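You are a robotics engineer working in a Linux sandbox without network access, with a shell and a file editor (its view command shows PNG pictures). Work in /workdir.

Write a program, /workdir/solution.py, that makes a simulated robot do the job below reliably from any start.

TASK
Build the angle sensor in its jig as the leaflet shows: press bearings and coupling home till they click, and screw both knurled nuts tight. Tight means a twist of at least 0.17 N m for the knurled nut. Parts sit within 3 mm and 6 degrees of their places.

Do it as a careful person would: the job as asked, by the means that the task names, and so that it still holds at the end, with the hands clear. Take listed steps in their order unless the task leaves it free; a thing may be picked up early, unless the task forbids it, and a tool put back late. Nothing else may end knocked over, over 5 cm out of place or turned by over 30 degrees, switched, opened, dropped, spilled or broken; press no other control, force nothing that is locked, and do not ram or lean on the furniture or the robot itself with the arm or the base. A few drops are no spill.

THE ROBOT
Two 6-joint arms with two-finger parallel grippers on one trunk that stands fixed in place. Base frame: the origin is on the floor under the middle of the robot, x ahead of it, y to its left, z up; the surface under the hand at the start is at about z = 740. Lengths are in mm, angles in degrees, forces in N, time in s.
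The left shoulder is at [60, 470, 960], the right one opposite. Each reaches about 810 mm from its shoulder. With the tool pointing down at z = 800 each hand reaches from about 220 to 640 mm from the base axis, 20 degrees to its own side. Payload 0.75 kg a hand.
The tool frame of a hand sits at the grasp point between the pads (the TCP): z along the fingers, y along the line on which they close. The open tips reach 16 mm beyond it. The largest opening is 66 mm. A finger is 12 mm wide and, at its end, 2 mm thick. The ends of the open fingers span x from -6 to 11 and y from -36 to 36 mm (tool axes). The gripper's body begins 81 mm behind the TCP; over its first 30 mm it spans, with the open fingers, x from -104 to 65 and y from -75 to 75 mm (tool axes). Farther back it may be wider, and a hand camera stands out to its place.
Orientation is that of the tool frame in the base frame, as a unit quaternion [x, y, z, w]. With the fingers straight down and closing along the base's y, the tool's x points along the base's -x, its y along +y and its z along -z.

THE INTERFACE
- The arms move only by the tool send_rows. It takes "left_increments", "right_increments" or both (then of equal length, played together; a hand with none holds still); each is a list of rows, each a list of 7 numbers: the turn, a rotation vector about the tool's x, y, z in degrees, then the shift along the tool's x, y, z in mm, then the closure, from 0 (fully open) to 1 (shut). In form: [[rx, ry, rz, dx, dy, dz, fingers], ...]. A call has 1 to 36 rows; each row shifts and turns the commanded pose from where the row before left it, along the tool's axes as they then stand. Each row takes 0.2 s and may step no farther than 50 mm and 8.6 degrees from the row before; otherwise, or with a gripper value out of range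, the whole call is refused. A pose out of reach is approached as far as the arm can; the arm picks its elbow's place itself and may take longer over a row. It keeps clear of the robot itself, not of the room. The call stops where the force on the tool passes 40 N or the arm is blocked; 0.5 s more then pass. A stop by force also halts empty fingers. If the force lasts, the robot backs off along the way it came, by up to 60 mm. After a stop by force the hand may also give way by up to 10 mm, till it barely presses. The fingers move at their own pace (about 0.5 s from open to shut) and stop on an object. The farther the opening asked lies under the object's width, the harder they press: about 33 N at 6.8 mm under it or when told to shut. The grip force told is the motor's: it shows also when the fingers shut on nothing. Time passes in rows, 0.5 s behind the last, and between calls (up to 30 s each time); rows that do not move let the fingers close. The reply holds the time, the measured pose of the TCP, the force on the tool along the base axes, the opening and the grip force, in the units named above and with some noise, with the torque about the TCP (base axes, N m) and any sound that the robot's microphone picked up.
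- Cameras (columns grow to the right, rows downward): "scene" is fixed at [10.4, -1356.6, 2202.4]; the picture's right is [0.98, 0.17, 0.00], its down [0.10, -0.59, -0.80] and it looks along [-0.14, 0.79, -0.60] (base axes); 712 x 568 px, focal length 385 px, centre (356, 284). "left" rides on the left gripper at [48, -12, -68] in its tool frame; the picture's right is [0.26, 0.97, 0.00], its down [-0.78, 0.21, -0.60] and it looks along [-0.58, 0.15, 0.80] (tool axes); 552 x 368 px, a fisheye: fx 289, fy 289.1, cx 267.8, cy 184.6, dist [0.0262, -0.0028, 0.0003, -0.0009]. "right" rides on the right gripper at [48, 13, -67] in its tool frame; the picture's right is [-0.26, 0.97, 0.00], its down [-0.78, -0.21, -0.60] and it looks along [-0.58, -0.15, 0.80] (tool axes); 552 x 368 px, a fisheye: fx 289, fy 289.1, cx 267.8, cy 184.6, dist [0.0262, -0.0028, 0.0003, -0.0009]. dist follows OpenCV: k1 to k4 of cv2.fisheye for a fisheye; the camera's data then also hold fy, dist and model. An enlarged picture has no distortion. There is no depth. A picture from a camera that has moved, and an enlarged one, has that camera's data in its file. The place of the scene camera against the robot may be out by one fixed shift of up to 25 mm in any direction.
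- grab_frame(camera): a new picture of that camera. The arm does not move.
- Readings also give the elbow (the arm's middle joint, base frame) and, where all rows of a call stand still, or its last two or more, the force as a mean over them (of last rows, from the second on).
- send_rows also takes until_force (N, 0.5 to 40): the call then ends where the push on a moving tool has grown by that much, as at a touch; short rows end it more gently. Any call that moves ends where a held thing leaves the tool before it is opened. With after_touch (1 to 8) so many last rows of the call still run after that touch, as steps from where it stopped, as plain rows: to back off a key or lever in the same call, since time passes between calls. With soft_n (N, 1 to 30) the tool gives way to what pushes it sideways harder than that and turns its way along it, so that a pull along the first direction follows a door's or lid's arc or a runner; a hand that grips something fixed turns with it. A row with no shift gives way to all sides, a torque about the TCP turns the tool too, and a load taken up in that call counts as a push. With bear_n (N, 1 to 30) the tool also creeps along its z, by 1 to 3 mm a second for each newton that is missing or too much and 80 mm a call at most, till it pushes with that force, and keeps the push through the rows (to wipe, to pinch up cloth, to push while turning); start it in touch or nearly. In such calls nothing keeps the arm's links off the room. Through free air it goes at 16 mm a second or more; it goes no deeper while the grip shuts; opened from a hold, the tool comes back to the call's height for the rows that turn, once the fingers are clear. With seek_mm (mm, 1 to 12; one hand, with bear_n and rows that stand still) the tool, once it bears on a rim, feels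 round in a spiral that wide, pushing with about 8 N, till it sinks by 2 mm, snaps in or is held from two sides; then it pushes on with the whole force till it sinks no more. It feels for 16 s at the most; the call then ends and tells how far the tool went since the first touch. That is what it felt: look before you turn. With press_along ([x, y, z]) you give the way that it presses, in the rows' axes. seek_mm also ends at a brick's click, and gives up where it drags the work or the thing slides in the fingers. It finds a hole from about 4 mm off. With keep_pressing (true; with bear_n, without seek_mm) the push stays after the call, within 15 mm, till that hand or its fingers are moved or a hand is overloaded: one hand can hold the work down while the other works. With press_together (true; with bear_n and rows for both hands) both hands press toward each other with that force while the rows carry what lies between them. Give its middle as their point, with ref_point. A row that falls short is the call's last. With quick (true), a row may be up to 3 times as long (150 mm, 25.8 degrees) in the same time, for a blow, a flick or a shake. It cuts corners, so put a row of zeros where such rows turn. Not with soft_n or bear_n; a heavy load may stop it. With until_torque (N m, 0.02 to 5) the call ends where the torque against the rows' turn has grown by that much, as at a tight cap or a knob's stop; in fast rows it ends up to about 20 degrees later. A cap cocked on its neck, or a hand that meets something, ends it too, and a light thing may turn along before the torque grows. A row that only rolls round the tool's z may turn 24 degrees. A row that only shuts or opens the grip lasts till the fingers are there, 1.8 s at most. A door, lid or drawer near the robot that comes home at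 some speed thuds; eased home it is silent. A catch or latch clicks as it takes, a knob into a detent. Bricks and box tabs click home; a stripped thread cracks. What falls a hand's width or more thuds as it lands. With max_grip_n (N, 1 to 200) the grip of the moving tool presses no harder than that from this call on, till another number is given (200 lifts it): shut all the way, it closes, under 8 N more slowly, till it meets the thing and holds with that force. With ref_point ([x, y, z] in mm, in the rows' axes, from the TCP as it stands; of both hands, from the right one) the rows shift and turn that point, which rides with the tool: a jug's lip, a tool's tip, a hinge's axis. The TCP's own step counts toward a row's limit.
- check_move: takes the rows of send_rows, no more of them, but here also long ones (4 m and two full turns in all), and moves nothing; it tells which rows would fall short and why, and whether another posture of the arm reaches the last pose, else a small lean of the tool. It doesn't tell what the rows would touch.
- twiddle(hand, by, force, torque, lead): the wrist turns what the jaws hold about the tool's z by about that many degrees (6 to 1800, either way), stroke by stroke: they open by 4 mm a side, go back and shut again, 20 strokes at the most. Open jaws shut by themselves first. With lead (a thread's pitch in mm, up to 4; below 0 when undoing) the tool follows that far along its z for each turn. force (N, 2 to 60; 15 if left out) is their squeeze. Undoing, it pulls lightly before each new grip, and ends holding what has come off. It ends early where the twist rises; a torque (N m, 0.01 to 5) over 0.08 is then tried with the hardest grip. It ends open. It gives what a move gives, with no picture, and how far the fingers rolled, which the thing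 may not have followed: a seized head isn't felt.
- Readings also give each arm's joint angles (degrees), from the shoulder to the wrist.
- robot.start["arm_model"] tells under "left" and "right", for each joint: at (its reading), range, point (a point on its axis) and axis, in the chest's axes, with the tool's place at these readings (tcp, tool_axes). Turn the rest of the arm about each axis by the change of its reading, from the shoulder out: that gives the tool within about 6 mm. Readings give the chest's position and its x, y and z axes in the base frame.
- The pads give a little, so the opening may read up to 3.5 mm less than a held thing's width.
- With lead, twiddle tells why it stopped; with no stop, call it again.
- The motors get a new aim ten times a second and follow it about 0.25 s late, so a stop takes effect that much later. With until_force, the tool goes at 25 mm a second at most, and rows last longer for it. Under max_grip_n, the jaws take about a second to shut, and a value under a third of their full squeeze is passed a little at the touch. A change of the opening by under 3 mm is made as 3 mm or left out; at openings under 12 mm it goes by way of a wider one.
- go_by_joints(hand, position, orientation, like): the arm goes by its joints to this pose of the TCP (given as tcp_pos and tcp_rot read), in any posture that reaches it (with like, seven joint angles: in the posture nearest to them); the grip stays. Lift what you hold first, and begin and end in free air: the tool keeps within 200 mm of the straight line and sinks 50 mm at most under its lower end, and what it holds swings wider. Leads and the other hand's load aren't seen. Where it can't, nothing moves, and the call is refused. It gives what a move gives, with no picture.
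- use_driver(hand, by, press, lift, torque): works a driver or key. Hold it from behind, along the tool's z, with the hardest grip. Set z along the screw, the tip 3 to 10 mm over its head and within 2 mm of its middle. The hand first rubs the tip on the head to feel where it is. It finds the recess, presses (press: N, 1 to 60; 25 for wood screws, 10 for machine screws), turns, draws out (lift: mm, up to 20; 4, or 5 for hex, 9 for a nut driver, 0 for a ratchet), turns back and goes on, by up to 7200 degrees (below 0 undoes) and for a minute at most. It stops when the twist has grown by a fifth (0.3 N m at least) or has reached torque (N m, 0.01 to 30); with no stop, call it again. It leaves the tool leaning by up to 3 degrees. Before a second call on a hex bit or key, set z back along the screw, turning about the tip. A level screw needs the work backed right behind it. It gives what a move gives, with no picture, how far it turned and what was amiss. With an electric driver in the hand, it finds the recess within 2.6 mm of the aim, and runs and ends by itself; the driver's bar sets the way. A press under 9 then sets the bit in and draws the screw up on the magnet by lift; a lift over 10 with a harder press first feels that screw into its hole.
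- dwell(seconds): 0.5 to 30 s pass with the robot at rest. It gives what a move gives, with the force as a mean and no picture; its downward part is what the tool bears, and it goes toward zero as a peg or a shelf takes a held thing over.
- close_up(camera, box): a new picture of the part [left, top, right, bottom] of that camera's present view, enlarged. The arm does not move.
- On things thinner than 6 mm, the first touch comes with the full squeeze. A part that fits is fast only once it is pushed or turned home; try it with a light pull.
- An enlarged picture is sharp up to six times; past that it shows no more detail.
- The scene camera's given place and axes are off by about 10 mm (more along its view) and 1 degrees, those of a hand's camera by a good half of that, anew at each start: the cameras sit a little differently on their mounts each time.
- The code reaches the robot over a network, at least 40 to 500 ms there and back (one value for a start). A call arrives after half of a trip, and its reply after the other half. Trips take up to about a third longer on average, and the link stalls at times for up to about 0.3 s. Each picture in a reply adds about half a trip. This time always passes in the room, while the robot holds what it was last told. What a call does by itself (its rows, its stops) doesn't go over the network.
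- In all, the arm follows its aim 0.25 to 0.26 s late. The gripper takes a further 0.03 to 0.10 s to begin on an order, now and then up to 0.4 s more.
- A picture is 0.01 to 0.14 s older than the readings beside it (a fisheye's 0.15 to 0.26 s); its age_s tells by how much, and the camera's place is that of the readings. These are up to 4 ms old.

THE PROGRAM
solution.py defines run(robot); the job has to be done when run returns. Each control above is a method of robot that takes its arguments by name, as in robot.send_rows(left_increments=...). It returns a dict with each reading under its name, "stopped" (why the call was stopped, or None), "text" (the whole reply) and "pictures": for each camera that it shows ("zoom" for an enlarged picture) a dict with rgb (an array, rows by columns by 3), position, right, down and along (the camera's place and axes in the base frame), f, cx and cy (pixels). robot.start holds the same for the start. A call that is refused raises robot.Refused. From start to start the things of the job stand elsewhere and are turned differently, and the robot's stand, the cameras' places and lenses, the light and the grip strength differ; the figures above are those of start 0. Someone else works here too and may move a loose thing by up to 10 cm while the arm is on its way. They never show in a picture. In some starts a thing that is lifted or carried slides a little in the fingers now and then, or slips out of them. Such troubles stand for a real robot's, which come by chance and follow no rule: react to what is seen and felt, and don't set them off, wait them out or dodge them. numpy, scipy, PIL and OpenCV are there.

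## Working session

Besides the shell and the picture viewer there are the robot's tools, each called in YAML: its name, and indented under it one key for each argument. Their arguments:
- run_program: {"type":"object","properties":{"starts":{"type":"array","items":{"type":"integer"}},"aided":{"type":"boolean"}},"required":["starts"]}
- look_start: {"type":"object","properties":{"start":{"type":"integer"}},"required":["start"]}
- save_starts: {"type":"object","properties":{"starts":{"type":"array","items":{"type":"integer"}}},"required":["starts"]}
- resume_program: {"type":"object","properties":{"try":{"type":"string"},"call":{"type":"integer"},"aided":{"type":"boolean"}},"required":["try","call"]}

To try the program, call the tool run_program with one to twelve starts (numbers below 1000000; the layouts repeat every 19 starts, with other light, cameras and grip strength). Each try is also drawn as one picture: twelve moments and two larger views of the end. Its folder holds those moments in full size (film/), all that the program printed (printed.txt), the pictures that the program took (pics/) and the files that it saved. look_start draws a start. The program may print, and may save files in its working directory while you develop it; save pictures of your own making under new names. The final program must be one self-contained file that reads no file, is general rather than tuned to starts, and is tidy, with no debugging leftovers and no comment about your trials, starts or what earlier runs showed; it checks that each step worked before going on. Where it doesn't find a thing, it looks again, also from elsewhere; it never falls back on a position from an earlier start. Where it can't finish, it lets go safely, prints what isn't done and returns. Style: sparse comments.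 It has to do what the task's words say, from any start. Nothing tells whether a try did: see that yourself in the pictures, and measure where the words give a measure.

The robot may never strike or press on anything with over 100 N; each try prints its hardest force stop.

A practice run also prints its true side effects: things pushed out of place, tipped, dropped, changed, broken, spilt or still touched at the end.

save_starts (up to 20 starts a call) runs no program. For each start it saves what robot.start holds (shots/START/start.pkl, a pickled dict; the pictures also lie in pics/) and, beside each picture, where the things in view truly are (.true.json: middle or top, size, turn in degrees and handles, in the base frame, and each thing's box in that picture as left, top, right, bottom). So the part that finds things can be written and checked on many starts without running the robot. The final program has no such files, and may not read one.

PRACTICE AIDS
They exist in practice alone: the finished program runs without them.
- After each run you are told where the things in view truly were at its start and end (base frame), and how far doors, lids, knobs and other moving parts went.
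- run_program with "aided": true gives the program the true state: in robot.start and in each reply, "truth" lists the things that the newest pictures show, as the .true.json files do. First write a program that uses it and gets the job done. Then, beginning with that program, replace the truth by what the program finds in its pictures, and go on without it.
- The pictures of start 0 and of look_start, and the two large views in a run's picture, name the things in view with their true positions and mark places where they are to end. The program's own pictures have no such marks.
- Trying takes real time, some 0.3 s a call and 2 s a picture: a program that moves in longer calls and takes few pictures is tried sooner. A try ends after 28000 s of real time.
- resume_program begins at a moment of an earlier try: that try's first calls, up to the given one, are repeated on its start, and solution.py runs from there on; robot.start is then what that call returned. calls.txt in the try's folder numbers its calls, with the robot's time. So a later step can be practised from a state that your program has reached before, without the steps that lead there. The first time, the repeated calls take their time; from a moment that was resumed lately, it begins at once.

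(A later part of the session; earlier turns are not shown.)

View /workdir/pics/a.png

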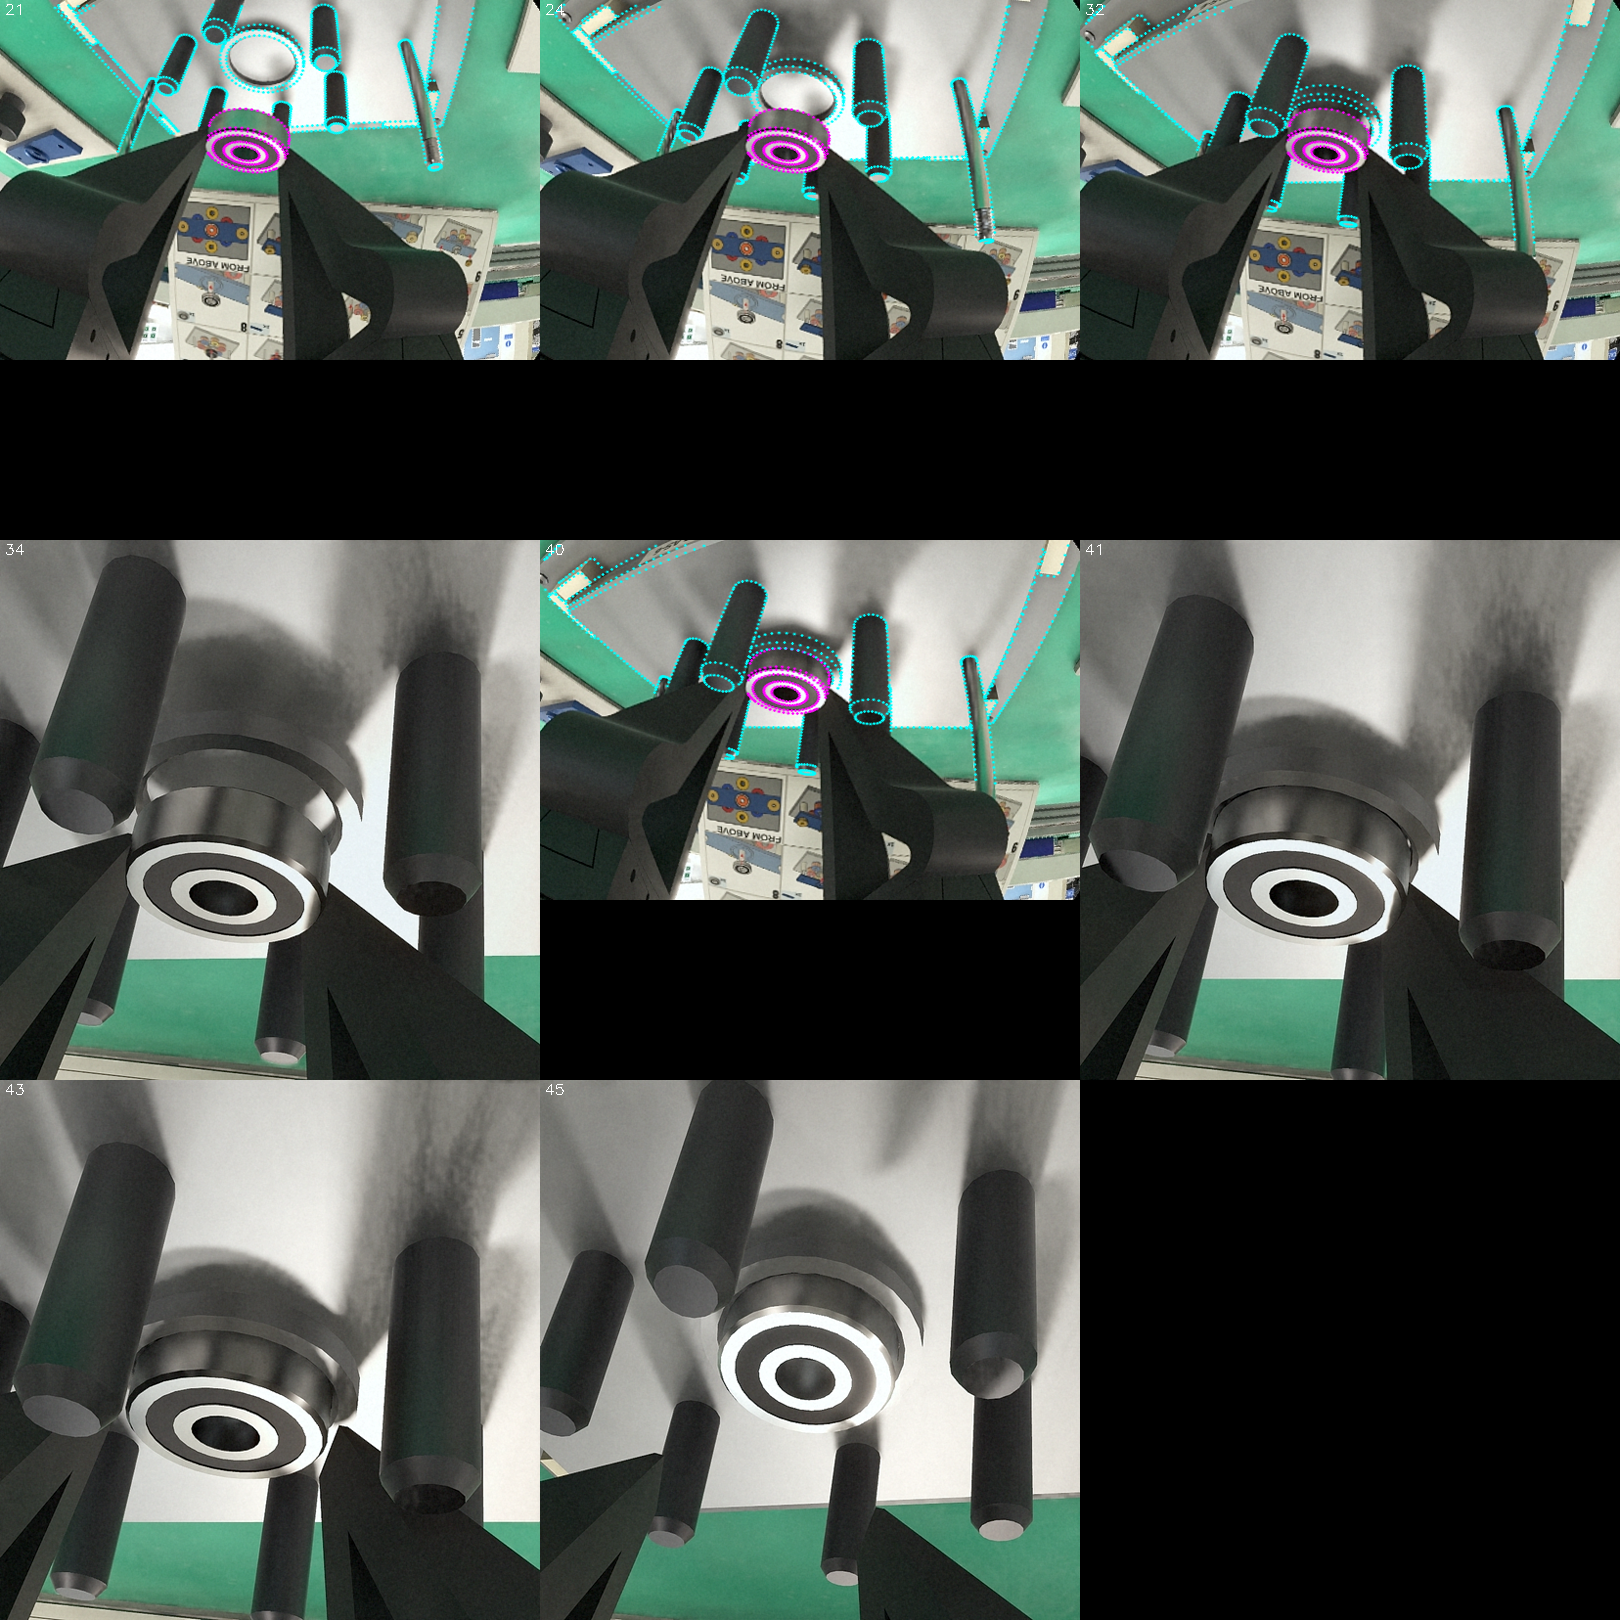

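```bash
cd /workdir; ls; wc -l *.py; cat vis.py
```

```text
arm.py
c3.py
dbg.py
dev.py
e1.py
e2.py
e3.py
e4.py
e5.py
e6.py
e7.py
exlib.py
hand.py
kin.py
lay.py
lib.py
mk.sh
mont.py
old
p1.py
p2.py
parts.py
pics
plan.py
q1.py
q2.py
q3.py
q4.py
q5.py
q6.py
q7.py
q8.py
runs
sh.py
shots
solution.py
start0
t1.pkl
t1.py
t2.pkl
t2.py
t3.py
vis.py
x.py
   105 arm.py
    31 c3.py
    48 dbg.py
    27 dev.py
    11 e1.py
    12 e2.py
    10 e3.py
    17 e4.py
     9 e5.py
    13 e6.py
    14 e7.py
    44 exlib.py
   190 hand.py
    35 kin.py
    18 lay.py
    45 lib.py
    16 mont.py
    11 p1.py
    20 p2.py
    78 parts.py
    27 plan.py
     6 q1.py
    26 q2.py
     6 q3.py
    23 q4.py
     8 q5.py
    20 q6.py
    20 q7.py
    12 q8.py
     4 sh.py
   805 solution.py
    34 t1.py
    21 t2.py
    24 t3.py
   330 vis.py
    34 x.py
  2154 total
import copy

import cv2
import numpy as np
from scipy.spatial import ConvexHull
from scipy.spatial.transform import Rotation as Rot


def rot(v):
    return cv2.Rodrigues(np.asarray(v, float))[0]


def rotvec(R):
    return Rot.from_matrix(R).as_rotvec()


def pose(p=(0, 0, 0), R=None):
    T = np.eye(4)
    T[:3, 3] = p
    if R is not None:
        T[:3, :3] = R
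    return T


def inv(T):
    return pose(-T[:3, :3].T @ T[:3, 3], T[:3, :3].T)


def apply(T, P):
    return np.asarray(P, float) @ T[:3, :3].T + T[:3, 3]


def yawed(p, yaw):
    return pose(p, rot([0, 0, np.radians(yaw)]))


def twist(x, centre=(0, 0, 0)):
    """Shift x[:3] (mm) and turn x[3:] (degrees) about a centre."""
    R = rot(np.radians(x[3:]))
    return pose(centre - R @ centre + x[:3], R)


def untwist(T, centre=(0, 0, 0)):
    return np.r_[apply(T, centre) - centre, np.degrees(rotvec(T[:3, :3]))]


class View:
    """One picture and its lens."""

    def __init__(self, pic):
        self.rgb = pic['rgb']
        self.img = cv2.GaussianBlur(self.rgb.astype(np.float32), (0, 0), 0.7)
        self.h, self.w = self.rgb.shape[:2]
        self.f, self.c = pic['f'], np.array([pic['cx'], pic['cy']]) - 0.5
        self.dist = pic.get('dist') if pic.get('model') == 'fisheye' else None
        axes = np.array([pic['right'], pic['down'], pic['along']], float).T
        self.read = pose(pic['position'], Rot.from_matrix(axes).as_matrix())

    def halved(self):
        small = copy.copy(self)
        small.img = cv2.resize(self.img, (self.w // 2, self.h // 2), interpolation=cv2.INTER_AREA)
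        small.h, small.w = small.img.shape[:2]
        small.f, small.c = self.f / 2, (self.c - 0.5) / 2
        return small

    def bend(self, a):
        k, b = self.dist, a * a
        return a * (1 + b * (k[0] + b * (k[1] + b * (k[2] + b * k[3]))))

    def project(self, P):
        if self.dist is None:
            return self.c + self.f * P[..., :2] / np.maximum(P[..., 2:], 1e-3)
        r = np.maximum(np.hypot(P[..., 0], P[..., 1]), 1e-9)
        a = np.minimum(np.arctan2(r, P[..., 2]), 1.5)
        return self.c + (self.f * self.bend(a) / r)[..., None] * P[..., :2]

    def rays(self, uv):
        d = (np.asarray(uv, float) - self.c) / self.f
        r = np.maximum(np.linalg.norm(d, axis=-1), 1e-9)
        a = np.arctan(r) if self.dist is None else r.copy()
        if self.dist is not None:
            for _ in range(6):
                a += r - self.bend(a)
        return np.concatenate([d * (np.sin(a) / r)[..., None], np.cos(a)[..., None]], -1)

    def inside(self, uv, margin=2):
        return ((uv >= margin) & (uv <= np.array([self.w, self.h]) - 1 - margin)).all(-1)

    def sample(self, uv):
        uv = np.asarray(uv, np.float32)
        flat = uv.reshape(len(uv), -1, 2)
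        out = cv2.remap(self.img, flat, None, cv2.INTER_LINEAR, borderMode=cv2.BORDER_REPLICATE)
        return out.reshape(uv.shape[:-1] + (3,))


class Shape:
    """A rigid thing made of upright turned bodies and boxes, with the edges that a camera sees on it."""

    def __init__(self):
        self.points, self.tangents, self.steps = [], [], []
        self.flanks, self.cones, self.hulls = [], [], []

    def circle(self, r, z, at=(0, 0)):
        n = 24 if r < 7 else 48
        a = np.arange(n) * 2 * np.pi / n
        c, s = np.cos(a), np.sin(a)
        self.points.append(np.c_[at[0] + r * c, at[1] + r * s, np.full(n, z)])
        self.tangents.append(np.c_[-s, c, 0 * a])
        self.steps.append(np.full(n, 2 * np.pi * r / n))
        return self

    def line(self, a, b, n=None):
        a, b = np.array(a, float), np.array(b, float)
        size = np.linalg.norm(b - a)
        n = n or max(3, int(size / 3))
        self.points.append(a + (np.arange(n)[:, None] + 0.5) / n * (b - a))
        self.tangents.append(np.tile((b - a) / size, (n, 1)))
        self.steps.append(np.full(n, size / n))
        return self

    def turned(self, profile, at=(0, 0), rims=None):
        for (r0, z0), (r1, z1) in zip(profile, profile[1:]):
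            if z1 > z0:
                self.cones.append((*at, r0, z0, r1, z1))
                if z1 - z0 > 2.5 and abs(r1 - r0) < 0.2 * (z1 - z0):
                    self.flanks.append((*at, r0, z0, r1, z1))
        for i, (r, z) in enumerate(profile):
            if rims is None or i in rims:
                self.circle(r, z, at)
        return self

    def box(self, low, high, edges=True):
        (x0, y0, z0), (x1, y1, z1) = low, high
        self.hulls.append(np.c_[np.r_[np.eye(3), -np.eye(3)], np.r_[-np.array(high), low]])
        corners = [(x0, y0), (x1, y0), (x1, y1), (x0, y1)]
        for a, b in zip(corners, corners[1:] + corners[:1]) if edges else ():
            self.line((*a, z1), (*b, z1)).line((*a, z0), (*b, z0))
        return self

    def solid(self, corners):
        self.hulls.append(np.unique(ConvexHull(corners).equations.round(6), axis=0))
        return self

    def edges(self, eye):
        """Points, tangents and spacings of all edges, with the outlines seen from eye."""
        P, D, S = list(self.points), list(self.tangents), list(self.steps)
        for x, y, r0, z0, r1, z1 in self.flanks:
            n = max(3, int((z1 - z0) / 1.5 + 0.3))
            t = (np.arange(n)[:, None] + 0.5) / n
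            far = max(np.hypot(eye[0] - x, eye[1] - y), r0 + 1e-3)
            for side in (-1, 1):
                a = np.arctan2(eye[1] - y, eye[0] - x) + side * np.arccos(r0 / far)
                low, high = (np.array([x + r * np.cos(a), y + r * np.sin(a), z]) for r, z in ((r0, z0), (r1, z1)))
                P.append(low + t * (high - low))
                D.append(np.tile((high - low) / np.linalg.norm(high - low), (n, 1)))
                S.append(np.full(n, (z1 - z0) / n))
        return np.concatenate(P), np.concatenate(D), np.concatenate(S)

    def distance(self, P):
        """Rough distance of points that come from above; whatever lies lower than all of them is left out."""
        floor, gaps = P[:, 2].min() + 0.5, [99.0]
        for H in self.hulls:
            H = H[H[:, 2] > -0.5]
            if -H[H[:, 2].argmax(), 3] > floor:
                gaps.append((P @ H[:, :3].T + H[:, 3]).max(1).min())
        for x, y, r0, _, r1, top in self.cones:
            if top > floor:
                gaps.append(np.maximum(np.hypot(P[:, 0] - x, P[:, 1] - y) - max(r0, r1), P[:, 2] - top).min())
        return min(gaps)

    def hides(self, eye, P, slack=-0.15):
        """Whether the shape, grown by slack, lies between eye and each point."""
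        d = P - eye
        hit = np.zeros(len(P), bool)
        for H in self.hulls:
            k = d @ H[:, :3].T
            t = -(H[:, :3] @ eye + H[:, 3] - slack) / np.where(np.abs(k) < 1e-9, 1e-9, k)
            hit |= np.where(k < 0, t, 0).max(1).clip(0) < np.where(k >= 0, t, 1).min(1).clip(None, 1)
        if self.cones:
            x, y, r0, z0, r1, z1 = np.array(self.cones).T[:, :, None]
            dz = np.where(np.abs(d[:, 2]) < 1e-6, 1e-6, d[:, 2])
            ta, tb = (z0 - slack - eye[2]) / dz, (z1 + slack - eye[2]) / dz
            t0, t1 = np.minimum(ta, tb).clip(0), np.maximum(ta, tb).clip(None, 1)
            ex, ey, slope = eye[0] - x, eye[1] - y, (r1 - r0) / (z1 - z0)
            re, rd = r0 + slack + slope * (eye[2] - z0), slope * dz
            a = d[:, 0] ** 2 + d[:, 1] ** 2 - rd ** 2
            b = ex * d[:, 0] + ey * d[:, 1] - re * rd
            c = ex ** 2 + ey ** 2 - re ** 2
            mid = np.clip(-b / np.maximum(a, 1e-9), t0, np.maximum(t0, t1))
            gap = np.min([a * t * t + 2 * b * t + c for t in (t0, t1, mid)], 0)
            hit |= ((t0 < t1) & (gap < 0)).any(0)
        return hit


def hidden(eye, P, things, slack):
    out = np.zeros(len(P), bool)
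    for shape, T in things:
        B = inv(T)
        out |= shape.hides(apply(B, eye), apply(B, P), slack)
    return out


def seen_edges(view, things, blockers, spacing=3.0):
    """Visible edge points of things, in the camera's frame, with picture normals and weights."""
    eye, found = np.zeros(3), []
    for shape, T in things:
        P, D, S = shape.edges(inv(T)[:3, 3])
        found.append((apply(T, P), D @ T[:3, :3].T, S))
    P, D, S = map(np.concatenate, zip(*found))
    uv = view.project(P)
    index = np.flatnonzero(view.inside(uv, 4) & (P[:, 2] > 5))
    index = index[~hidden(eye, P[index], things, -0.15)]
    index = index[~hidden(eye, P[index], blockers, 0.8)]
    P, uv = P[index], uv[index]
    along = (view.project(P + 0.01 * D[index]) - uv) * 100
    size = np.maximum(np.linalg.norm(along, axis=1), 1e-9)
    normal = np.c_[along[:, 1], -along[:, 0]] / size[:, None]
    return P, uv, normal, np.minimum(1, size * S[index] / spacing), index


def edge_profiles(view, uv, normal, reach):
    """Contrast across each edge point at whole-pixel offsets from -reach to reach."""
    across = np.arange(-reach - 1, reach + 2)[None, :, None, None] * normal[:, None, None]
    along = np.array([-1.5, 0, 1.5])[None, None, :, None] * (normal[:, ::-1] * [-1, 1])[:, None, None]
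    patch = view.sample(uv[:, None, None] + across + along)
    line = patch.mean(2)
    step = np.linalg.norm(line[:, 2:] - line[:, :-2], axis=-1)
    skew = np.linalg.norm(patch[:, 1:-1, 2] - patch[:, 1:-1, 0], axis=-1) / 1.5
    return step, skew, line[:, 1:-1].mean(-1)


def edge_peaks(view, uv, normal, reach, count=4):
    """Offsets and strengths (0 to 1) of the clearest edges across each point."""
    g, skew, light = edge_profiles(view, uv, normal, reach + 1)
    a, b, c = g[:, :-2], g[:, 1:-1], g[:, 2:]
    clear = np.maximum(b - 1.5 * skew[:, 1:-1], 0) / (8 + 0.15 * light[:, 1:-1])
    strength = np.where((b > a) & (b >= c), clear ** 2 / (1 + clear ** 2), 0)
    offset = np.arange(-reach, reach + 1) + 0.5 * (a - c) / np.minimum(a - 2 * b + c, -1e-6)
    best = np.argsort(-strength, 1)[:, :count]
    return np.take_along_axis(offset, best, 1).clip(-99, 99), np.take_along_axis(strength, best, 1)


def soft_match(shift, offset, strength, sigma):
    """Residual and weight of each edge point, shared among the edges near it."""
    r = offset - shift[:, None]
    w = strength * np.exp(-0.5 * (r / sigma) ** 2)
    total = w.sum(1)
    return (w * r).sum(1) / np.maximum(total, 1e-9), total / (total + 0.15)


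def fit(views, things, T, spread, centre=(0, 0, 0), blockers=(), reach=8, prior=None):
    """Refines T, the pose of things in the camera's frame, on the pictures' edges.

    spread is the doubt of the prior pose in mm and degrees along the things' axes, about centre.
    Returns the pose, the share of edges that were found, and the doubt that is left."""
    prior = T if prior is None else prior
    spread = np.asarray(spread, float)
    W = np.diag(spread ** -2.0) if spread.ndim == 1 else np.linalg.inv(spread)
    centre = np.asarray(centre, float)
    share, H = 0.0, W
    for span in [reach] + [r for r in (10, 5) if r < reach] + [3]:
        rows = []
        for view in views:
            P, uv, normal, weight, _ = seen_edges(view, [(s, T @ B) for s, B in things], blockers)
            if len(P):
                local = apply(inv(T), P)
                J = np.stack([((view.project(apply(T @ twist(x, centre), local)) - uv) * normal).sum(1) * 100
                              for x in np.eye(6) / 100], 1)
                rows.append((J, weight, *edge_peaks(view, uv, normal, span)))
        if not rows:
            break
        J, weight, offset, strength = map(np.concatenate, zip(*rows))
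        x, x0 = np.zeros(6), untwist(inv(T) @ prior, centre)
        for sigma in np.geomspace(span / 2, max(0.7, span / 5), 8):
            r, w = soft_match(J @ x, offset, strength, sigma)
            gain = w * weight / (6 * sigma ** 2)
            H = J.T @ (J * gain[:, None]) + W
            x += np.linalg.solve(H, J.T @ (gain * r) + W @ (x0 - x))
        T = T @ twist(x, centre)
        share = (w * weight).sum() / (weight.sum() + 10)
    return T, share, np.linalg.inv(H)


def edge_maps(view):
    """How much each pixel looks like an edge, for eight directions."""
    gx, gy = (cv2.Sobel(view.img, -1, *d, scale=0.25) for d in ((1, 0), (0, 1)))
    floor = 8 + 0.15 * view.img.mean(2)
    maps = []
    for a in np.arange(8) * np.pi / 8:
        c, s = np.cos(a), np.sin(a)
        clear = np.linalg.norm(gx * c + gy * s, axis=2) - 1.5 * np.linalg.norm(gy * c - gx * s, axis=2)
        clear = (clear.clip(0) / floor).astype(np.float32) ** 2
        m = cv2.GaussianBlur(cv2.dilate(clear / (1 + clear), np.ones((3, 3))), (0, 0), 1.2)
        maps.append(np.pad(m - cv2.blur(m, (25, 25)), 1))
    return np.array(maps)


def search(view, things, T, turns, shifts, blockers=(), keep=3, count=300):
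    """The likeliest of the poses that these turns and shifts, in the camera's frame, make of T."""
    P, uv, normal, weight, _ = seen_edges(view, [(s, T @ B) for s, B in things], blockers)
    if len(P) < 10:
        return [T]
    pick = np.random.default_rng(0).choice(len(P), count, p=weight / weight.sum())
    P, normal, maps = P[pick], normal[pick], edge_maps(view)
    way = np.round(np.arctan2(normal[:, 1], normal[:, 0]) / np.pi * 8).astype(int) % 8
    score = []
    for i in range(0, len(turns), 1000):
        moved = P @ turns[i:i + 1000].transpose(0, 2, 1) + shifts[i:i + 1000, None]
        at = np.rint(view.project(moved)).astype(int) + 1
        score.append(maps[way, at[..., 1].clip(0, view.h + 1), at[..., 0].clip(0, view.w + 1)].sum(1))
    best, seen = [], []
    for i in np.argsort(-np.concatenate(score))[:300]:
        at = view.project(P @ turns[i].T + shifts[i])
        if all(np.linalg.norm(at - other, axis=1).mean() > 6 for other in seen):
            seen.append(at)
            best.append(pose(shifts[i], turns[i]) @ T)
        if len(best) == keep:
            break
    return best


def lattice(*axes):
    return np.stack(np.meshgrid(*axes, indexing='ij'), -1).reshape(-1, len(axes))


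def swing(view, things, T, blockers=(), reach=40, keep=3):
    """The likeliest poses that a turn of the camera by up to reach pixels would give."""
    grid = np.arange(-reach, reach + 1, 2.0) / view.f
    turns = Rot.from_rotvec(lattice(grid, grid, [0])).as_matrix()
    return search(view, things, T, turns, np.zeros((len(turns), 3)), blockers, keep)
```

```bash
cd /workdir; cat parts.py arm.py
```

```text
# Heights are measured from a fixture's working face: the top of a tray or of the stator plate.
TRAY_Z, PLATE_Z = 746.0, 760.0
POLES = [(36 * np.cos(a), 36 * np.sin(a)) for a in np.radians(np.arange(0, 360, 60))]
STUDS = [(0.0, 64.0), (0.0, -64.0)]


def finger_shape(side):
    flip = np.array([1, side, 1])
    a, b = np.array([8.49, 0.11, 16]), np.array([-1.4, 0, 15.76])
    inner, outer, back = np.array([[17.32, 4.89, -30], [17.58, 22.1, -30], [-17.63, 4.45, -30]])
    apex, thick = np.array([2.2, 1.87, -1.7]), np.array([0, 1.51, 0])
    s = Shape()
    for p, q, n in ((a, b, 14), (a, inner, 50), (a + thick, a + thick + 0.8 * (outer - a - thick), 40),
                    (b, back, 50), (apex, (-7.78, 4.59, -30), 25), (apex, (7.8, 4.68, -30), 25)):
        s.line(p * flip, q * flip, n)
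    s.solid(np.array([a, b, a + thick, b + thick, inner, outer, back, back + [0, 17, 0]]) * flip)
    root = ((17.5, -36), (25, -41), (29.5, -47.6), (27, -54), (20, -58), (-27, -55), (-28, -47), (-21, -30), (16, -30))
    return s.solid(np.array([(x, y, z) for x, z in root for y in (6.5, 25)]) * flip)


FINGERS = {side: finger_shape(side) for side in (-1, 1)}


def fingers(gap):
    return [(shape, pose((0, side * gap / 2, 0))) for side, shape in FINGERS.items()]


def slab(a, b, low, chamfer):
    s = Shape().box((-a, -b, low), (a, b, -chamfer))
    s.box((chamfer - a, chamfer - b, -chamfer), (a - chamfer, b - chamfer, 0), edges=False)
    corners = [((a - chamfer) * i, (b - chamfer) * j, 0) for i, j in ((1, 1), (1, -1), (-1, -1), (-1, 1))]
    for p, q in zip(corners, corners[1:] + corners[:1]):
        s.line(p, q, 50)
    return s


def jig_shape():
    s = slab(56, 78, -12, 1.5).box((-76.55, -98.5, -20), (76.55, 98.5, -12))
    for at in POLES:
        s.turned([(4.86, 0), (4.86, 27.7), (3.45, 30)], at)
    for at in STUDS:
        s.turned([(2.8, 0), (2.8, 57.8), (2, 59.3)], at, rims=(0, 2))
    s.turned([(18.95, 0), (18.95, 4)]).circle(16.14, 4)
    for i, j in lattice((-1, 1), (-1, 1)):
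        for (xa, xb), (ya, yb) in (((57.75, 64.3), (56.2, 79.8)), ((34.3, 64.3), (79.8, 86.4))):
            x, y = sorted((i * xa, i * xb)), sorted((j * ya, j * yb))
            s.box((x[0], y[0], -12), (x[1], y[1], -3.8))
    return s


def bridge_shape():
    s = Shape().box((-19.8, -78, 0), (19.8, 78, 8)).turned([(19, 8), (19, 12)]).circle(16.1, 12).circle(6.5, 8)
    for at in STUDS:
        s.circle(3.75, 8, at)
    return s


SHAPES = {
    'coil': Shape().turned([(12.95, 0), (12.95, 4), (12.5, 4), (12.5, 22), (12.95, 22), (12.95, 26)],
                           rims=(0, 1, 4, 5)).circle(5.33, 26),
    'bearing': Shape().turned([(15, 0.65), (15, 8.35), (14.3, 9)]).circle(11.87, 9).circle(7.85, 9).circle(5.04, 9),
    'nut': Shape().turned([(6, 0), (6, 4), (12.6, 4), (12.6, 14)], rims=(0, 2, 3)).circle(3.2, 14),
    'collar': Shape().turned([(9, 0), (9, 10)]).circle(6.05, 10),
    'pillar': Shape().turned([(8, 0), (8, 42)]).circle(4.5, 42).circle(3.4, 40.8),
    'coupling': Shape().turned([(12, 0), (12, 19), (11, 20), (5, 20), (5, 25), (4, 26)]),
    'rotor': Shape().turned([(4.85, 0), (4.85, 10), (20.55, 10), (20.55, 28), (19.55, 29), (4.85, 29), (4.85, 68.5),
                             (3.8, 70)], rims=(2, 3, 4, 5, 6, 7)),
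    'bridge': bridge_shape(),
    'jig': jig_shape(),
    'coil tray': slab(105, 110, -6, 1),
    'kit tray': slab(115, 120, -6, 1).turned([(13, 0), (13, 10)], (5, 70), rims=(0,)),
}
TRAYS = {
    'coil tray': [('coil', (x, y, 0)) for x in (-58, 4) for y in (-68, 0, 68)]
    + [('bearing', (68, y, 0)) for y in (-40, 40)],
    'kit tray': [('nut', (-65, -88, 0)), ('nut', (-65, -32, 0)), ('collar', (-65, 20, 0)), ('coupling', (-65, 78, 0)),
                 ('pillar', (5, -85, 0)), ('pillar', (5, -30, 0)), ('rotor', (5, 70, 3)), ('bridge', (75, 0, 0))],
}
def tool_pose(p, heading, tilt):
    """The tool leaning by tilt from straight down, its fingers pointing toward heading."""
    return pose(p, rot([0, 0, np.radians(heading)]) @ np.diag([-1.0, 1, -1]) @ rot([0, -np.radians(tilt), 0]))


def between(A, B, step=30.0, turn=6.0):
    """Evenly spaced poses on the straight way from A (left out) to B."""
    shift, spin = B[:3, 3] - A[:3, 3], rotvec(B[:3, :3] @ A[:3, :3].T)
    n = max(1, int(np.ceil(max(np.linalg.norm(shift) / step, np.degrees(np.linalg.norm(spin)) / turn))))
    return [pose(A[:3, 3] + shift * t, rot(spin * t) @ A[:3, :3]) for t in np.arange(1, n + 1) / n]


class Chain:
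    """Kinematics of one arm in the base frame."""
    USED = [0, 1, 3, 4, 5, 6]

    def __init__(self, start, side):
        model = start['arm_model'][side]
        chest = pose(start['chest position'], Rot.from_matrix(np.array(start['chest axes']).T).as_matrix())
        self.rest, self.range = np.radians(model['at'])[self.USED], np.radians(model['range'])[self.USED]
        self.points = apply(chest, model['point'])[self.USED]
        axes = (np.array(model['axis']) @ chest[:3, :3].T)[self.USED]
        self.axes = axes / np.linalg.norm(axes, axis=1)[:, None]
        self.tip = chest @ pose(model['tcp'], Rot.from_matrix(np.array(model['tool_axes']).T).as_matrix())

    def links(self, q):
        """Tool pose, Jacobian and joint places."""
        T, P, A = np.eye(4), np.zeros((6, 3)), np.zeros((6, 3))
        for i, (p, a, d) in enumerate(zip(self.points, self.axes, q - self.rest)):
            P[i], A[i], R = apply(T, p), T[:3, :3] @ a, rot(a * d)
            T = T @ pose(p - R @ p, R)
        T = T @ self.tip
        return T, np.vstack([np.cross(A, T[:3, 3] - P).T, A.T]), P

    def fk(self, q):
        return self.links(q)[0]

    def ik(self, T, q):
        q, scale = np.array(q, float), np.array([1, 1, 1, 200, 200, 200])
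        for _ in range(40):
            F, J, _ = self.links(q)
            miss = scale * np.r_[T[:3, 3] - F[:3, 3], rotvec(T[:3, :3] @ F[:3, :3].T)]
            if np.abs(miss).max() < 1e-3:
                break
            J = J * scale[:, None]
            step = np.linalg.solve(J.T @ J + np.eye(6), J.T @ miss)
            q += step * min(1, 0.4 / np.abs(step).max())
        return q

    def play(self, q):
        """How far each joint's aim has to lie off the joint before it moves down or up."""
        T, _, P = self.links(q)
        elbow, wrist, tip = (np.hypot(*(p - P[1])[:2]) / 1000 for p in (P[2], P[4], T[:3, 3]))
        upper, fore, hand = elbow + wrist + tip / 2, wrist + tip / 2 - 1.5 * elbow, tip - wrist
        low = [-0.17, -0.723 - 2.027 * upper, -0.213 - 1.091 * fore, -0.205, -0.224 - 1.432 * hand, -0.018]
        high = [0.148, 0.212 - 0.582 * upper, 0.842 - 1.706 * fore, 0.053, 0.13 - 1.432 * hand, 0.225]
        return np.radians(low), np.radians(high)


class Arm:
    """One soft arm: keeps track of its aim and leads its joints through their friction."""

    def __init__(self, robot, side):
        self.robot, self.side, self.chain = robot, side, Chain(robot.start, side)
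        self.closure, self.aim, self.bias = 0.0, None, np.zeros(6)
        self.read(robot.start)

    def read(self, reply):
        self.reply, side = reply, self.side
        self.tcp = pose(reply[side + '_tcp_pos'], Rot.from_quat(reply[side + '_tcp_rot']).as_matrix())
        self.q = self.chain.ik(self.tcp, np.radians(reply[side + '_joint angles'])[Chain.USED])
        self.gap = reply[side + '_grip_width']
        self.force = np.array(reply.get(side + '_mean force', reply[side + '_contact_force']))
        self.torque = np.array(reply[side + '_torque'])

    def jump(self, T):
        """Goes to a pose through free air, which also makes the aim known."""
        self.read(self.robot.go_by_joints(hand=self.side, position=T[:3, 3].tolist(),
                                          orientation=Rot.from_matrix(T[:3, :3]).as_quat().tolist()))
        self.aim, self.bias = self.chain.ik(T, self.q), np.zeros(6)

    def send(self, aims, closures=None, **options):
        rows, T = [], self.chain.fk(self.aim)
        for aim, closure in zip(aims, closures or [self.closure] * len(aims)):
            for U in between(T, self.chain.fk(aim), 48, 8.4):
                D, T = inv(T) @ U, U
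                rows.append(np.r_[np.degrees(rotvec(D[:3, :3])), D[:3, 3], closure].round(6).tolist())
            self.aim, self.closure = aim, closure
        for i in range(0, len(rows), 36):
            self.read(self.robot.send_rows(**{self.side + '_increments': rows[i:i + 36]}, **options))

    def follow(self, path, learn=0.5, closures=None, **options):
        """Moves through these joint angles."""
        aims, lean = [], np.zeros(6)
        for last, q in zip([self.q] + path, path):
            low, high = self.chain.play(q)
            lean = np.clip(lean + (q - last) / np.radians(0.04), -1, 1)
            lead = self.bias + (high + low) / 2 + lean * (high - low) / 2
            aims += [q + lead] if aims else [last + lead, q + lead]
        self.send(aims + aims[-1:], closures and closures[:1] + closures + closures[-1:], **options)
        self.bias += learn * (path[-1] - self.q).clip(-0.01, 0.01)

    def relax(self):
        """The aim under which no joint pulls either way."""
        return self.q + self.bias + np.mean(self.chain.play(self.q), 0)
```

```bash
cd /workdir; cat hand.py plan.py
```

```text
def hull_points(corners, spacing):
    """Points spread over the surface of a convex body."""
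    corners, points = np.array(corners, float), []
    for a, b, c in corners[ConvexHull(corners).simplices]:
        n = int(max(np.linalg.norm(b - a), np.linalg.norm(c - a)) / spacing * 2) + 1
        points += [a + ((b - a) * i + (c - a) * j) / n for i in range(n + 1) for j in range(n + 1 - i)]
    points = np.r_[corners, points]
    return points[np.unique(np.rint(points / spacing), axis=0, return_index=True)[1]]


FINGER_POINTS = np.r_[
    hull_points([(x, y, z) for z, xs, ys in ((16, (-1.4, 8.5), (0, 2)), (-14, (-12, 17), (3, 15)))
                 for x in xs for y in ys], 2.2),
    hull_points([(x, y, z) for z, xs, ys in ((-14, (-12, 17), (3, 15)), (-48, (-28, 30), (6, 25)),
                                             (-73, (-20, 20), (6, 30))) for x in xs for y in ys], 5)]
BODY_POINTS = np.r_[hull_points(lattice((-20, 18), (-75, 75), (-73, -100)), 9),
                    hull_points(lattice((18, 64), (-26, 26), (-56, -100)), 6)]


def hand_points(gap):
    finger = FINGER_POINTS + [0, gap / 2, 0]
    return np.r_[finger, finger * [1, -1, 1], BODY_POINTS]


def clearance(points, things):
    return min(shape.distance(apply(inv(T), points)) for shape, T in things)


class Hand(Arm):
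    """An arm with its camera. It learns how its readings err from the fixtures that it sees."""
    DOUBT = [1.5, 0.7, 0.7, 3.5, 1.5, 3] + [0.7, 0.7, 0.7, 0.25, 0.25, 0.2]
    DRIFT = np.array([0.35, 0.35, 0.35, 0.15, 0.15, 0.15])
    PLACE = np.array([30, 30, 3, 0.4, 0.4, 10])

    def __init__(self, robot, side, tray):
        super().__init__(robot, side)
        self.tray, self.sign = tray, 1 if side == 'left' else -1
        self.slots, self.places = {tray: slice(18, 24), 'jig': slice(24, 30)}, {}
        self.x, self.cov = np.zeros(30), np.diag(np.r_[self.DOUBT, self.DRIFT, self.PLACE, self.PLACE] ** 2)
        self.mount = inv(self.tcp) @ View(robot.start['pictures'][side]).read
        self.in_camera, self.last_look, self.load = inv(self.mount), self.tcp, None

    def tool_at(self, q, x=None):
        x = self.x if x is None else x
        return self.chain.fk(q + np.radians(x[:6])) @ twist(x[6:12] + x[12:18])

    @property
    def tool(self):
        return self.tool_at(self.q)

    def joints_for(self, T, seed=None):
        offset = np.radians(self.x[:6])
        seed = self.q if seed is None else seed
        return self.chain.ik(T @ inv(twist(self.x[6:12] + self.x[12:18])), seed + offset) - offset

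    def posture(self, T):
        """Joint angles for a pose, elbow up and wrist bent down, and how comfortable they are (under 0: not)."""
        shoulder, wrist = self.chain.points[1], apply(T, (0, 0, -200))
        way = wrist - shoulder
        reach = np.linalg.norm(way)
        if reach > 600:
            return None, (585 - reach) / 2
        q = np.array([-self.sign * np.arctan2(way[1], way[0]), 0.4, 1.5, 0, 1, 0])
        for _ in range(6):
            _, J, P = self.chain.links(q)
            q[:3] += np.linalg.solve(np.cross(J[3:, :3].T, P[4] - P[:3]).T, wrist - P[4]).clip(-0.6, 0.6)
        F, J, P = self.chain.links(q)
        fore, across = (P[4] - P[3]) / np.linalg.norm(P[4] - P[3]), J[3:, 4]
        bend = np.cross(fore, T[:3, 2])
        q[3] = np.arctan2(np.cross(across, bend) @ J[3:, 3], across @ bend)
        q[4] = np.arccos(fore @ T[:3, 2])
        F, J, _ = self.chain.links(q)
        q[5] = rotvec(T[:3, :3] @ F[:3, :3].T) @ J[3:, 5]
        q = self.joints_for(T, q)
        room = np.degrees(np.minimum(q - self.chain.range[:, 0], self.chain.range[:, 1] - q)).min() - 6
        return q, min((585 - reach) / 2, np.degrees(q[4]) - 18, room, 125 - abs(np.degrees(q[3])))

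    def line(self, T, step=25.0, turn=6.0, start=None):
        path = [self.q if start is None else start]
        for U in between(self.tool_at(path[0]), T, step, turn):
            path.append(self.joints_for(U, path[-1]))
        return path[1:]

    def move(self, T, step=25.0, **options):
        self.follow(self.line(T, step), **options)

    def travel(self, T, height):
        """Rises to a height, swings over by the joints, and comes down to T."""
        here, over = self.tool, T.copy()
        here[2, 3], over[2, 3] = max(here[2, 3], height), max(T[2, 3], height)
        path = self.line(here)
        start, end = path[-1], self.joints_for(over, self.posture(T)[0])
        n = int(max(np.abs(end - start).max() / 0.1, np.linalg.norm((over - here)[:3, 3]) / 35)) + 1
        for t in np.arange(1, n + 1) / n:
            q = start + t * (end - start)
            U = self.tool_at(q)
            U[2, 3] = max(U[2, 3], height)
            path.append(self.joints_for(U, q))
        self.follow(path + self.line(T, 20, start=end))

    def settle(self, T, across=0.6, along=1.0, tries=6, point=(0, 0, 0)):
        """Nudges a point of the tool to where T puts it."""
        for _ in range(tries):
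            miss = apply(self.tool, point) - apply(T, point)
            if np.hypot(*miss[:2]) < across and abs(miss[2]) < along:
                return True
            self.move(T)
        return False

    def closure_for(self, gap):
        return float(np.clip((65.9 - gap) / 66.7, 0, 1))

    def grip(self, gap):
        self.send([self.relax()] * 4, [self.closure_for(gap)] * 4)

    def snap(self, box=None):
        reply = self.robot.close_up(camera=self.side, box=box) if box else self.robot.grab_frame(camera=self.side)
        view = View(next(iter(reply['pictures'].values())))
        view.q = self.q if box else self.chain.ik(view.read @ inv(self.mount), self.q)
        return view

    def blockers(self, load=True):
        own = fingers(self.gap) + ([self.load] if load and self.load else [])
        return [(shape, self.in_camera @ T) for shape, T in own]

    def find_mount(self, view):
        """Finds where the camera truly sits, from the picture of the open fingers."""
        things, T = fingers(self.gap), inv(self.mount)
        shifts = lattice(np.arange(-14, 14.1, 0.8), np.arange(-14, 14.1, 0.8), np.arange(-21, 22, 3))
        guesses = search(view, things, T, np.tile(np.eye(3), (len(shifts), 1, 1)), shifts, count=150)
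        fits = [fit([view], things, G, [8, 8, 8, 0.7, 0.7, 0.7], self.mount[:3, 3], reach=10, prior=T) for G in guesses]
        self.in_camera, share, _ = max(fits, key=lambda f: f[1])
        return share

    def world_in(self, view):
        return self.in_camera @ inv(self.tool_at(view.q))

    def place(self, name, x=None):
        return self.places[name] @ twist((self.x if x is None else x)[self.slots[name]])

    def scan(self, view, name, things, middle, span):
        """Searches a picture for a fixture that stands anywhere near middle."""
        T = self.world_in(view) @ pose(middle)
        grid = lattice(np.arange(-span[0], span[0] + 1, 7), np.arange(-span[1], span[1] + 1, 7), np.arange(-180, 180, 5))
        turns = T[:3, :3] @ Rot.from_euler('z', grid[:, 2:], degrees=True).as_matrix() @ T[:3, :3].T
        shifts = apply(T, grid * [1, 1, 0]) - turns @ T[:3, 3]
        fits = [fit([view], things, G, [10, 10, 10, 3, 3, 5], blockers=self.blockers(), reach=10)
                for G in search(view.halved(), things, T, turns, shifts, keep=8, count=200)]
        T, share, _ = max(fits, key=lambda f: f[1])
        if share < 0.45:
            return False
        W, slot = inv(self.world_in(view)) @ T, self.slots[name]
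        yaw = np.degrees(np.arctan2(W[1, 0], W[0, 0]))
        if name == 'jig' and abs(yaw) > 90:
            T, yaw = T @ yawed((0, 0, 0), 180), yaw + 180
        self.places[name] = yawed((W[0, 3], W[1, 3], middle[2]), yaw)
        self.x[slot], self.cov[slot], self.cov[:, slot] = 0, 0, 0
        self.cov[slot, slot] = np.diag(self.PLACE ** 2)
        return self.sight([view], name, things, T) > 0

    def sight(self, views, name, things, guess=None, hiding=()):
        """Corrects the arm's model and a fixture's place from pictures. Gives the share of edges found, or 0."""
        q, here = views[0].q, self.chain.fk(views[0].q)
        keep = np.ones(30)
        keep[12:18] = np.exp(-np.linalg.norm(untwist(inv(self.last_look) @ here) * [1, 1, 1, 3, 3, 3]) / 100 - 0.02)
        self.x, self.cov, self.last_look = self.x * keep, self.cov * np.outer(keep, keep), here
        self.cov[12:18, 12:18] += np.diag(self.DRIFT ** 2 * (1 - keep[12:18] ** 2))

        def expect(x):
            return self.in_camera @ inv(self.tool_at(q, x)) @ self.place(name, x)

        prior = expect(self.x)
        J = np.array([untwist(inv(prior) @ expect(self.x + step)) * 100 for step in np.eye(30) / 100]).T
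        S = J @ self.cov @ J.T
        blockers = self.blockers() + [(shape, prior @ B) for shape, B in hiding]
        guesses = [prior if guess is None else guess]
        if guess is None and np.trace(S[:3, :3]) > 4:
            guesses += swing(views[0], things, prior, blockers, 40, 3)
        T, share, left = max((fit(views, things, G, S, blockers=blockers, reach=6, prior=prior) for G in guesses),
                             key=lambda f: f[1])
        change = untwist(inv(prior) @ T)
        odd = change @ np.linalg.solve(S, change)
        print('  sight %s share %.2f odd %.1f' % (name, share, odd), change, np.sqrt(np.diag(left)))  # DEV
        self.robot.note(things=things, T=T, blockers=blockers)  # DEV
        if share < 0.4 or odd > 60:
            return 0
        gain = self.cov @ J.T @ np.linalg.inv(S)
        self.x = self.x + gain @ change
        self.cov = self.cov - gain @ (S - left) @ gain.T
        return share
CORNER = np.array([8.5, 0, 16])
SAFE_Z = 885.0


def up(height):
    return pose((0, 0, height))


def grasp_pose(foot, heading, tilt, low):
    """The tool's pose round an upright part, with the fingers' lowest corner low above the part's foot."""
    T = tool_pose((0, 0, 0), heading, tilt)
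    T[:3, 3] = apply(yawed(foot, heading), (-1.0, 0, low)) - T[:3, :3] @ CORNER
    return T


def best_heading(hand, foot, tilt, low, gap, things, headings=range(-120, 121, 5)):
    """The heading that leaves most room for the arm and round the hand, with its score (under 0: none will do)."""
    points, options = hand_points(gap), [(-99, 0)]
    for heading in headings:
        T = grasp_pose(foot, heading, tilt, low)
        comfort = hand.posture(T)[1]
        if comfort > -5:
            comfort = min(comfort, hand.posture(up(max(SAFE_Z - T[2, 3], 0)) @ T)[1] + 4)
            room = clearance(apply(T, points), things)
            options.append((min(room, comfort / 2) + 0.3 * min(room, 8) + 0.1 * min(comfort, 20) if min(room, comfort) < 4
                            else min(room, comfort / 2, 6) + 0.3 * min(room, 8) + 0.1 * min(comfort, 20), heading, room, comfort))
    return max(options)
```

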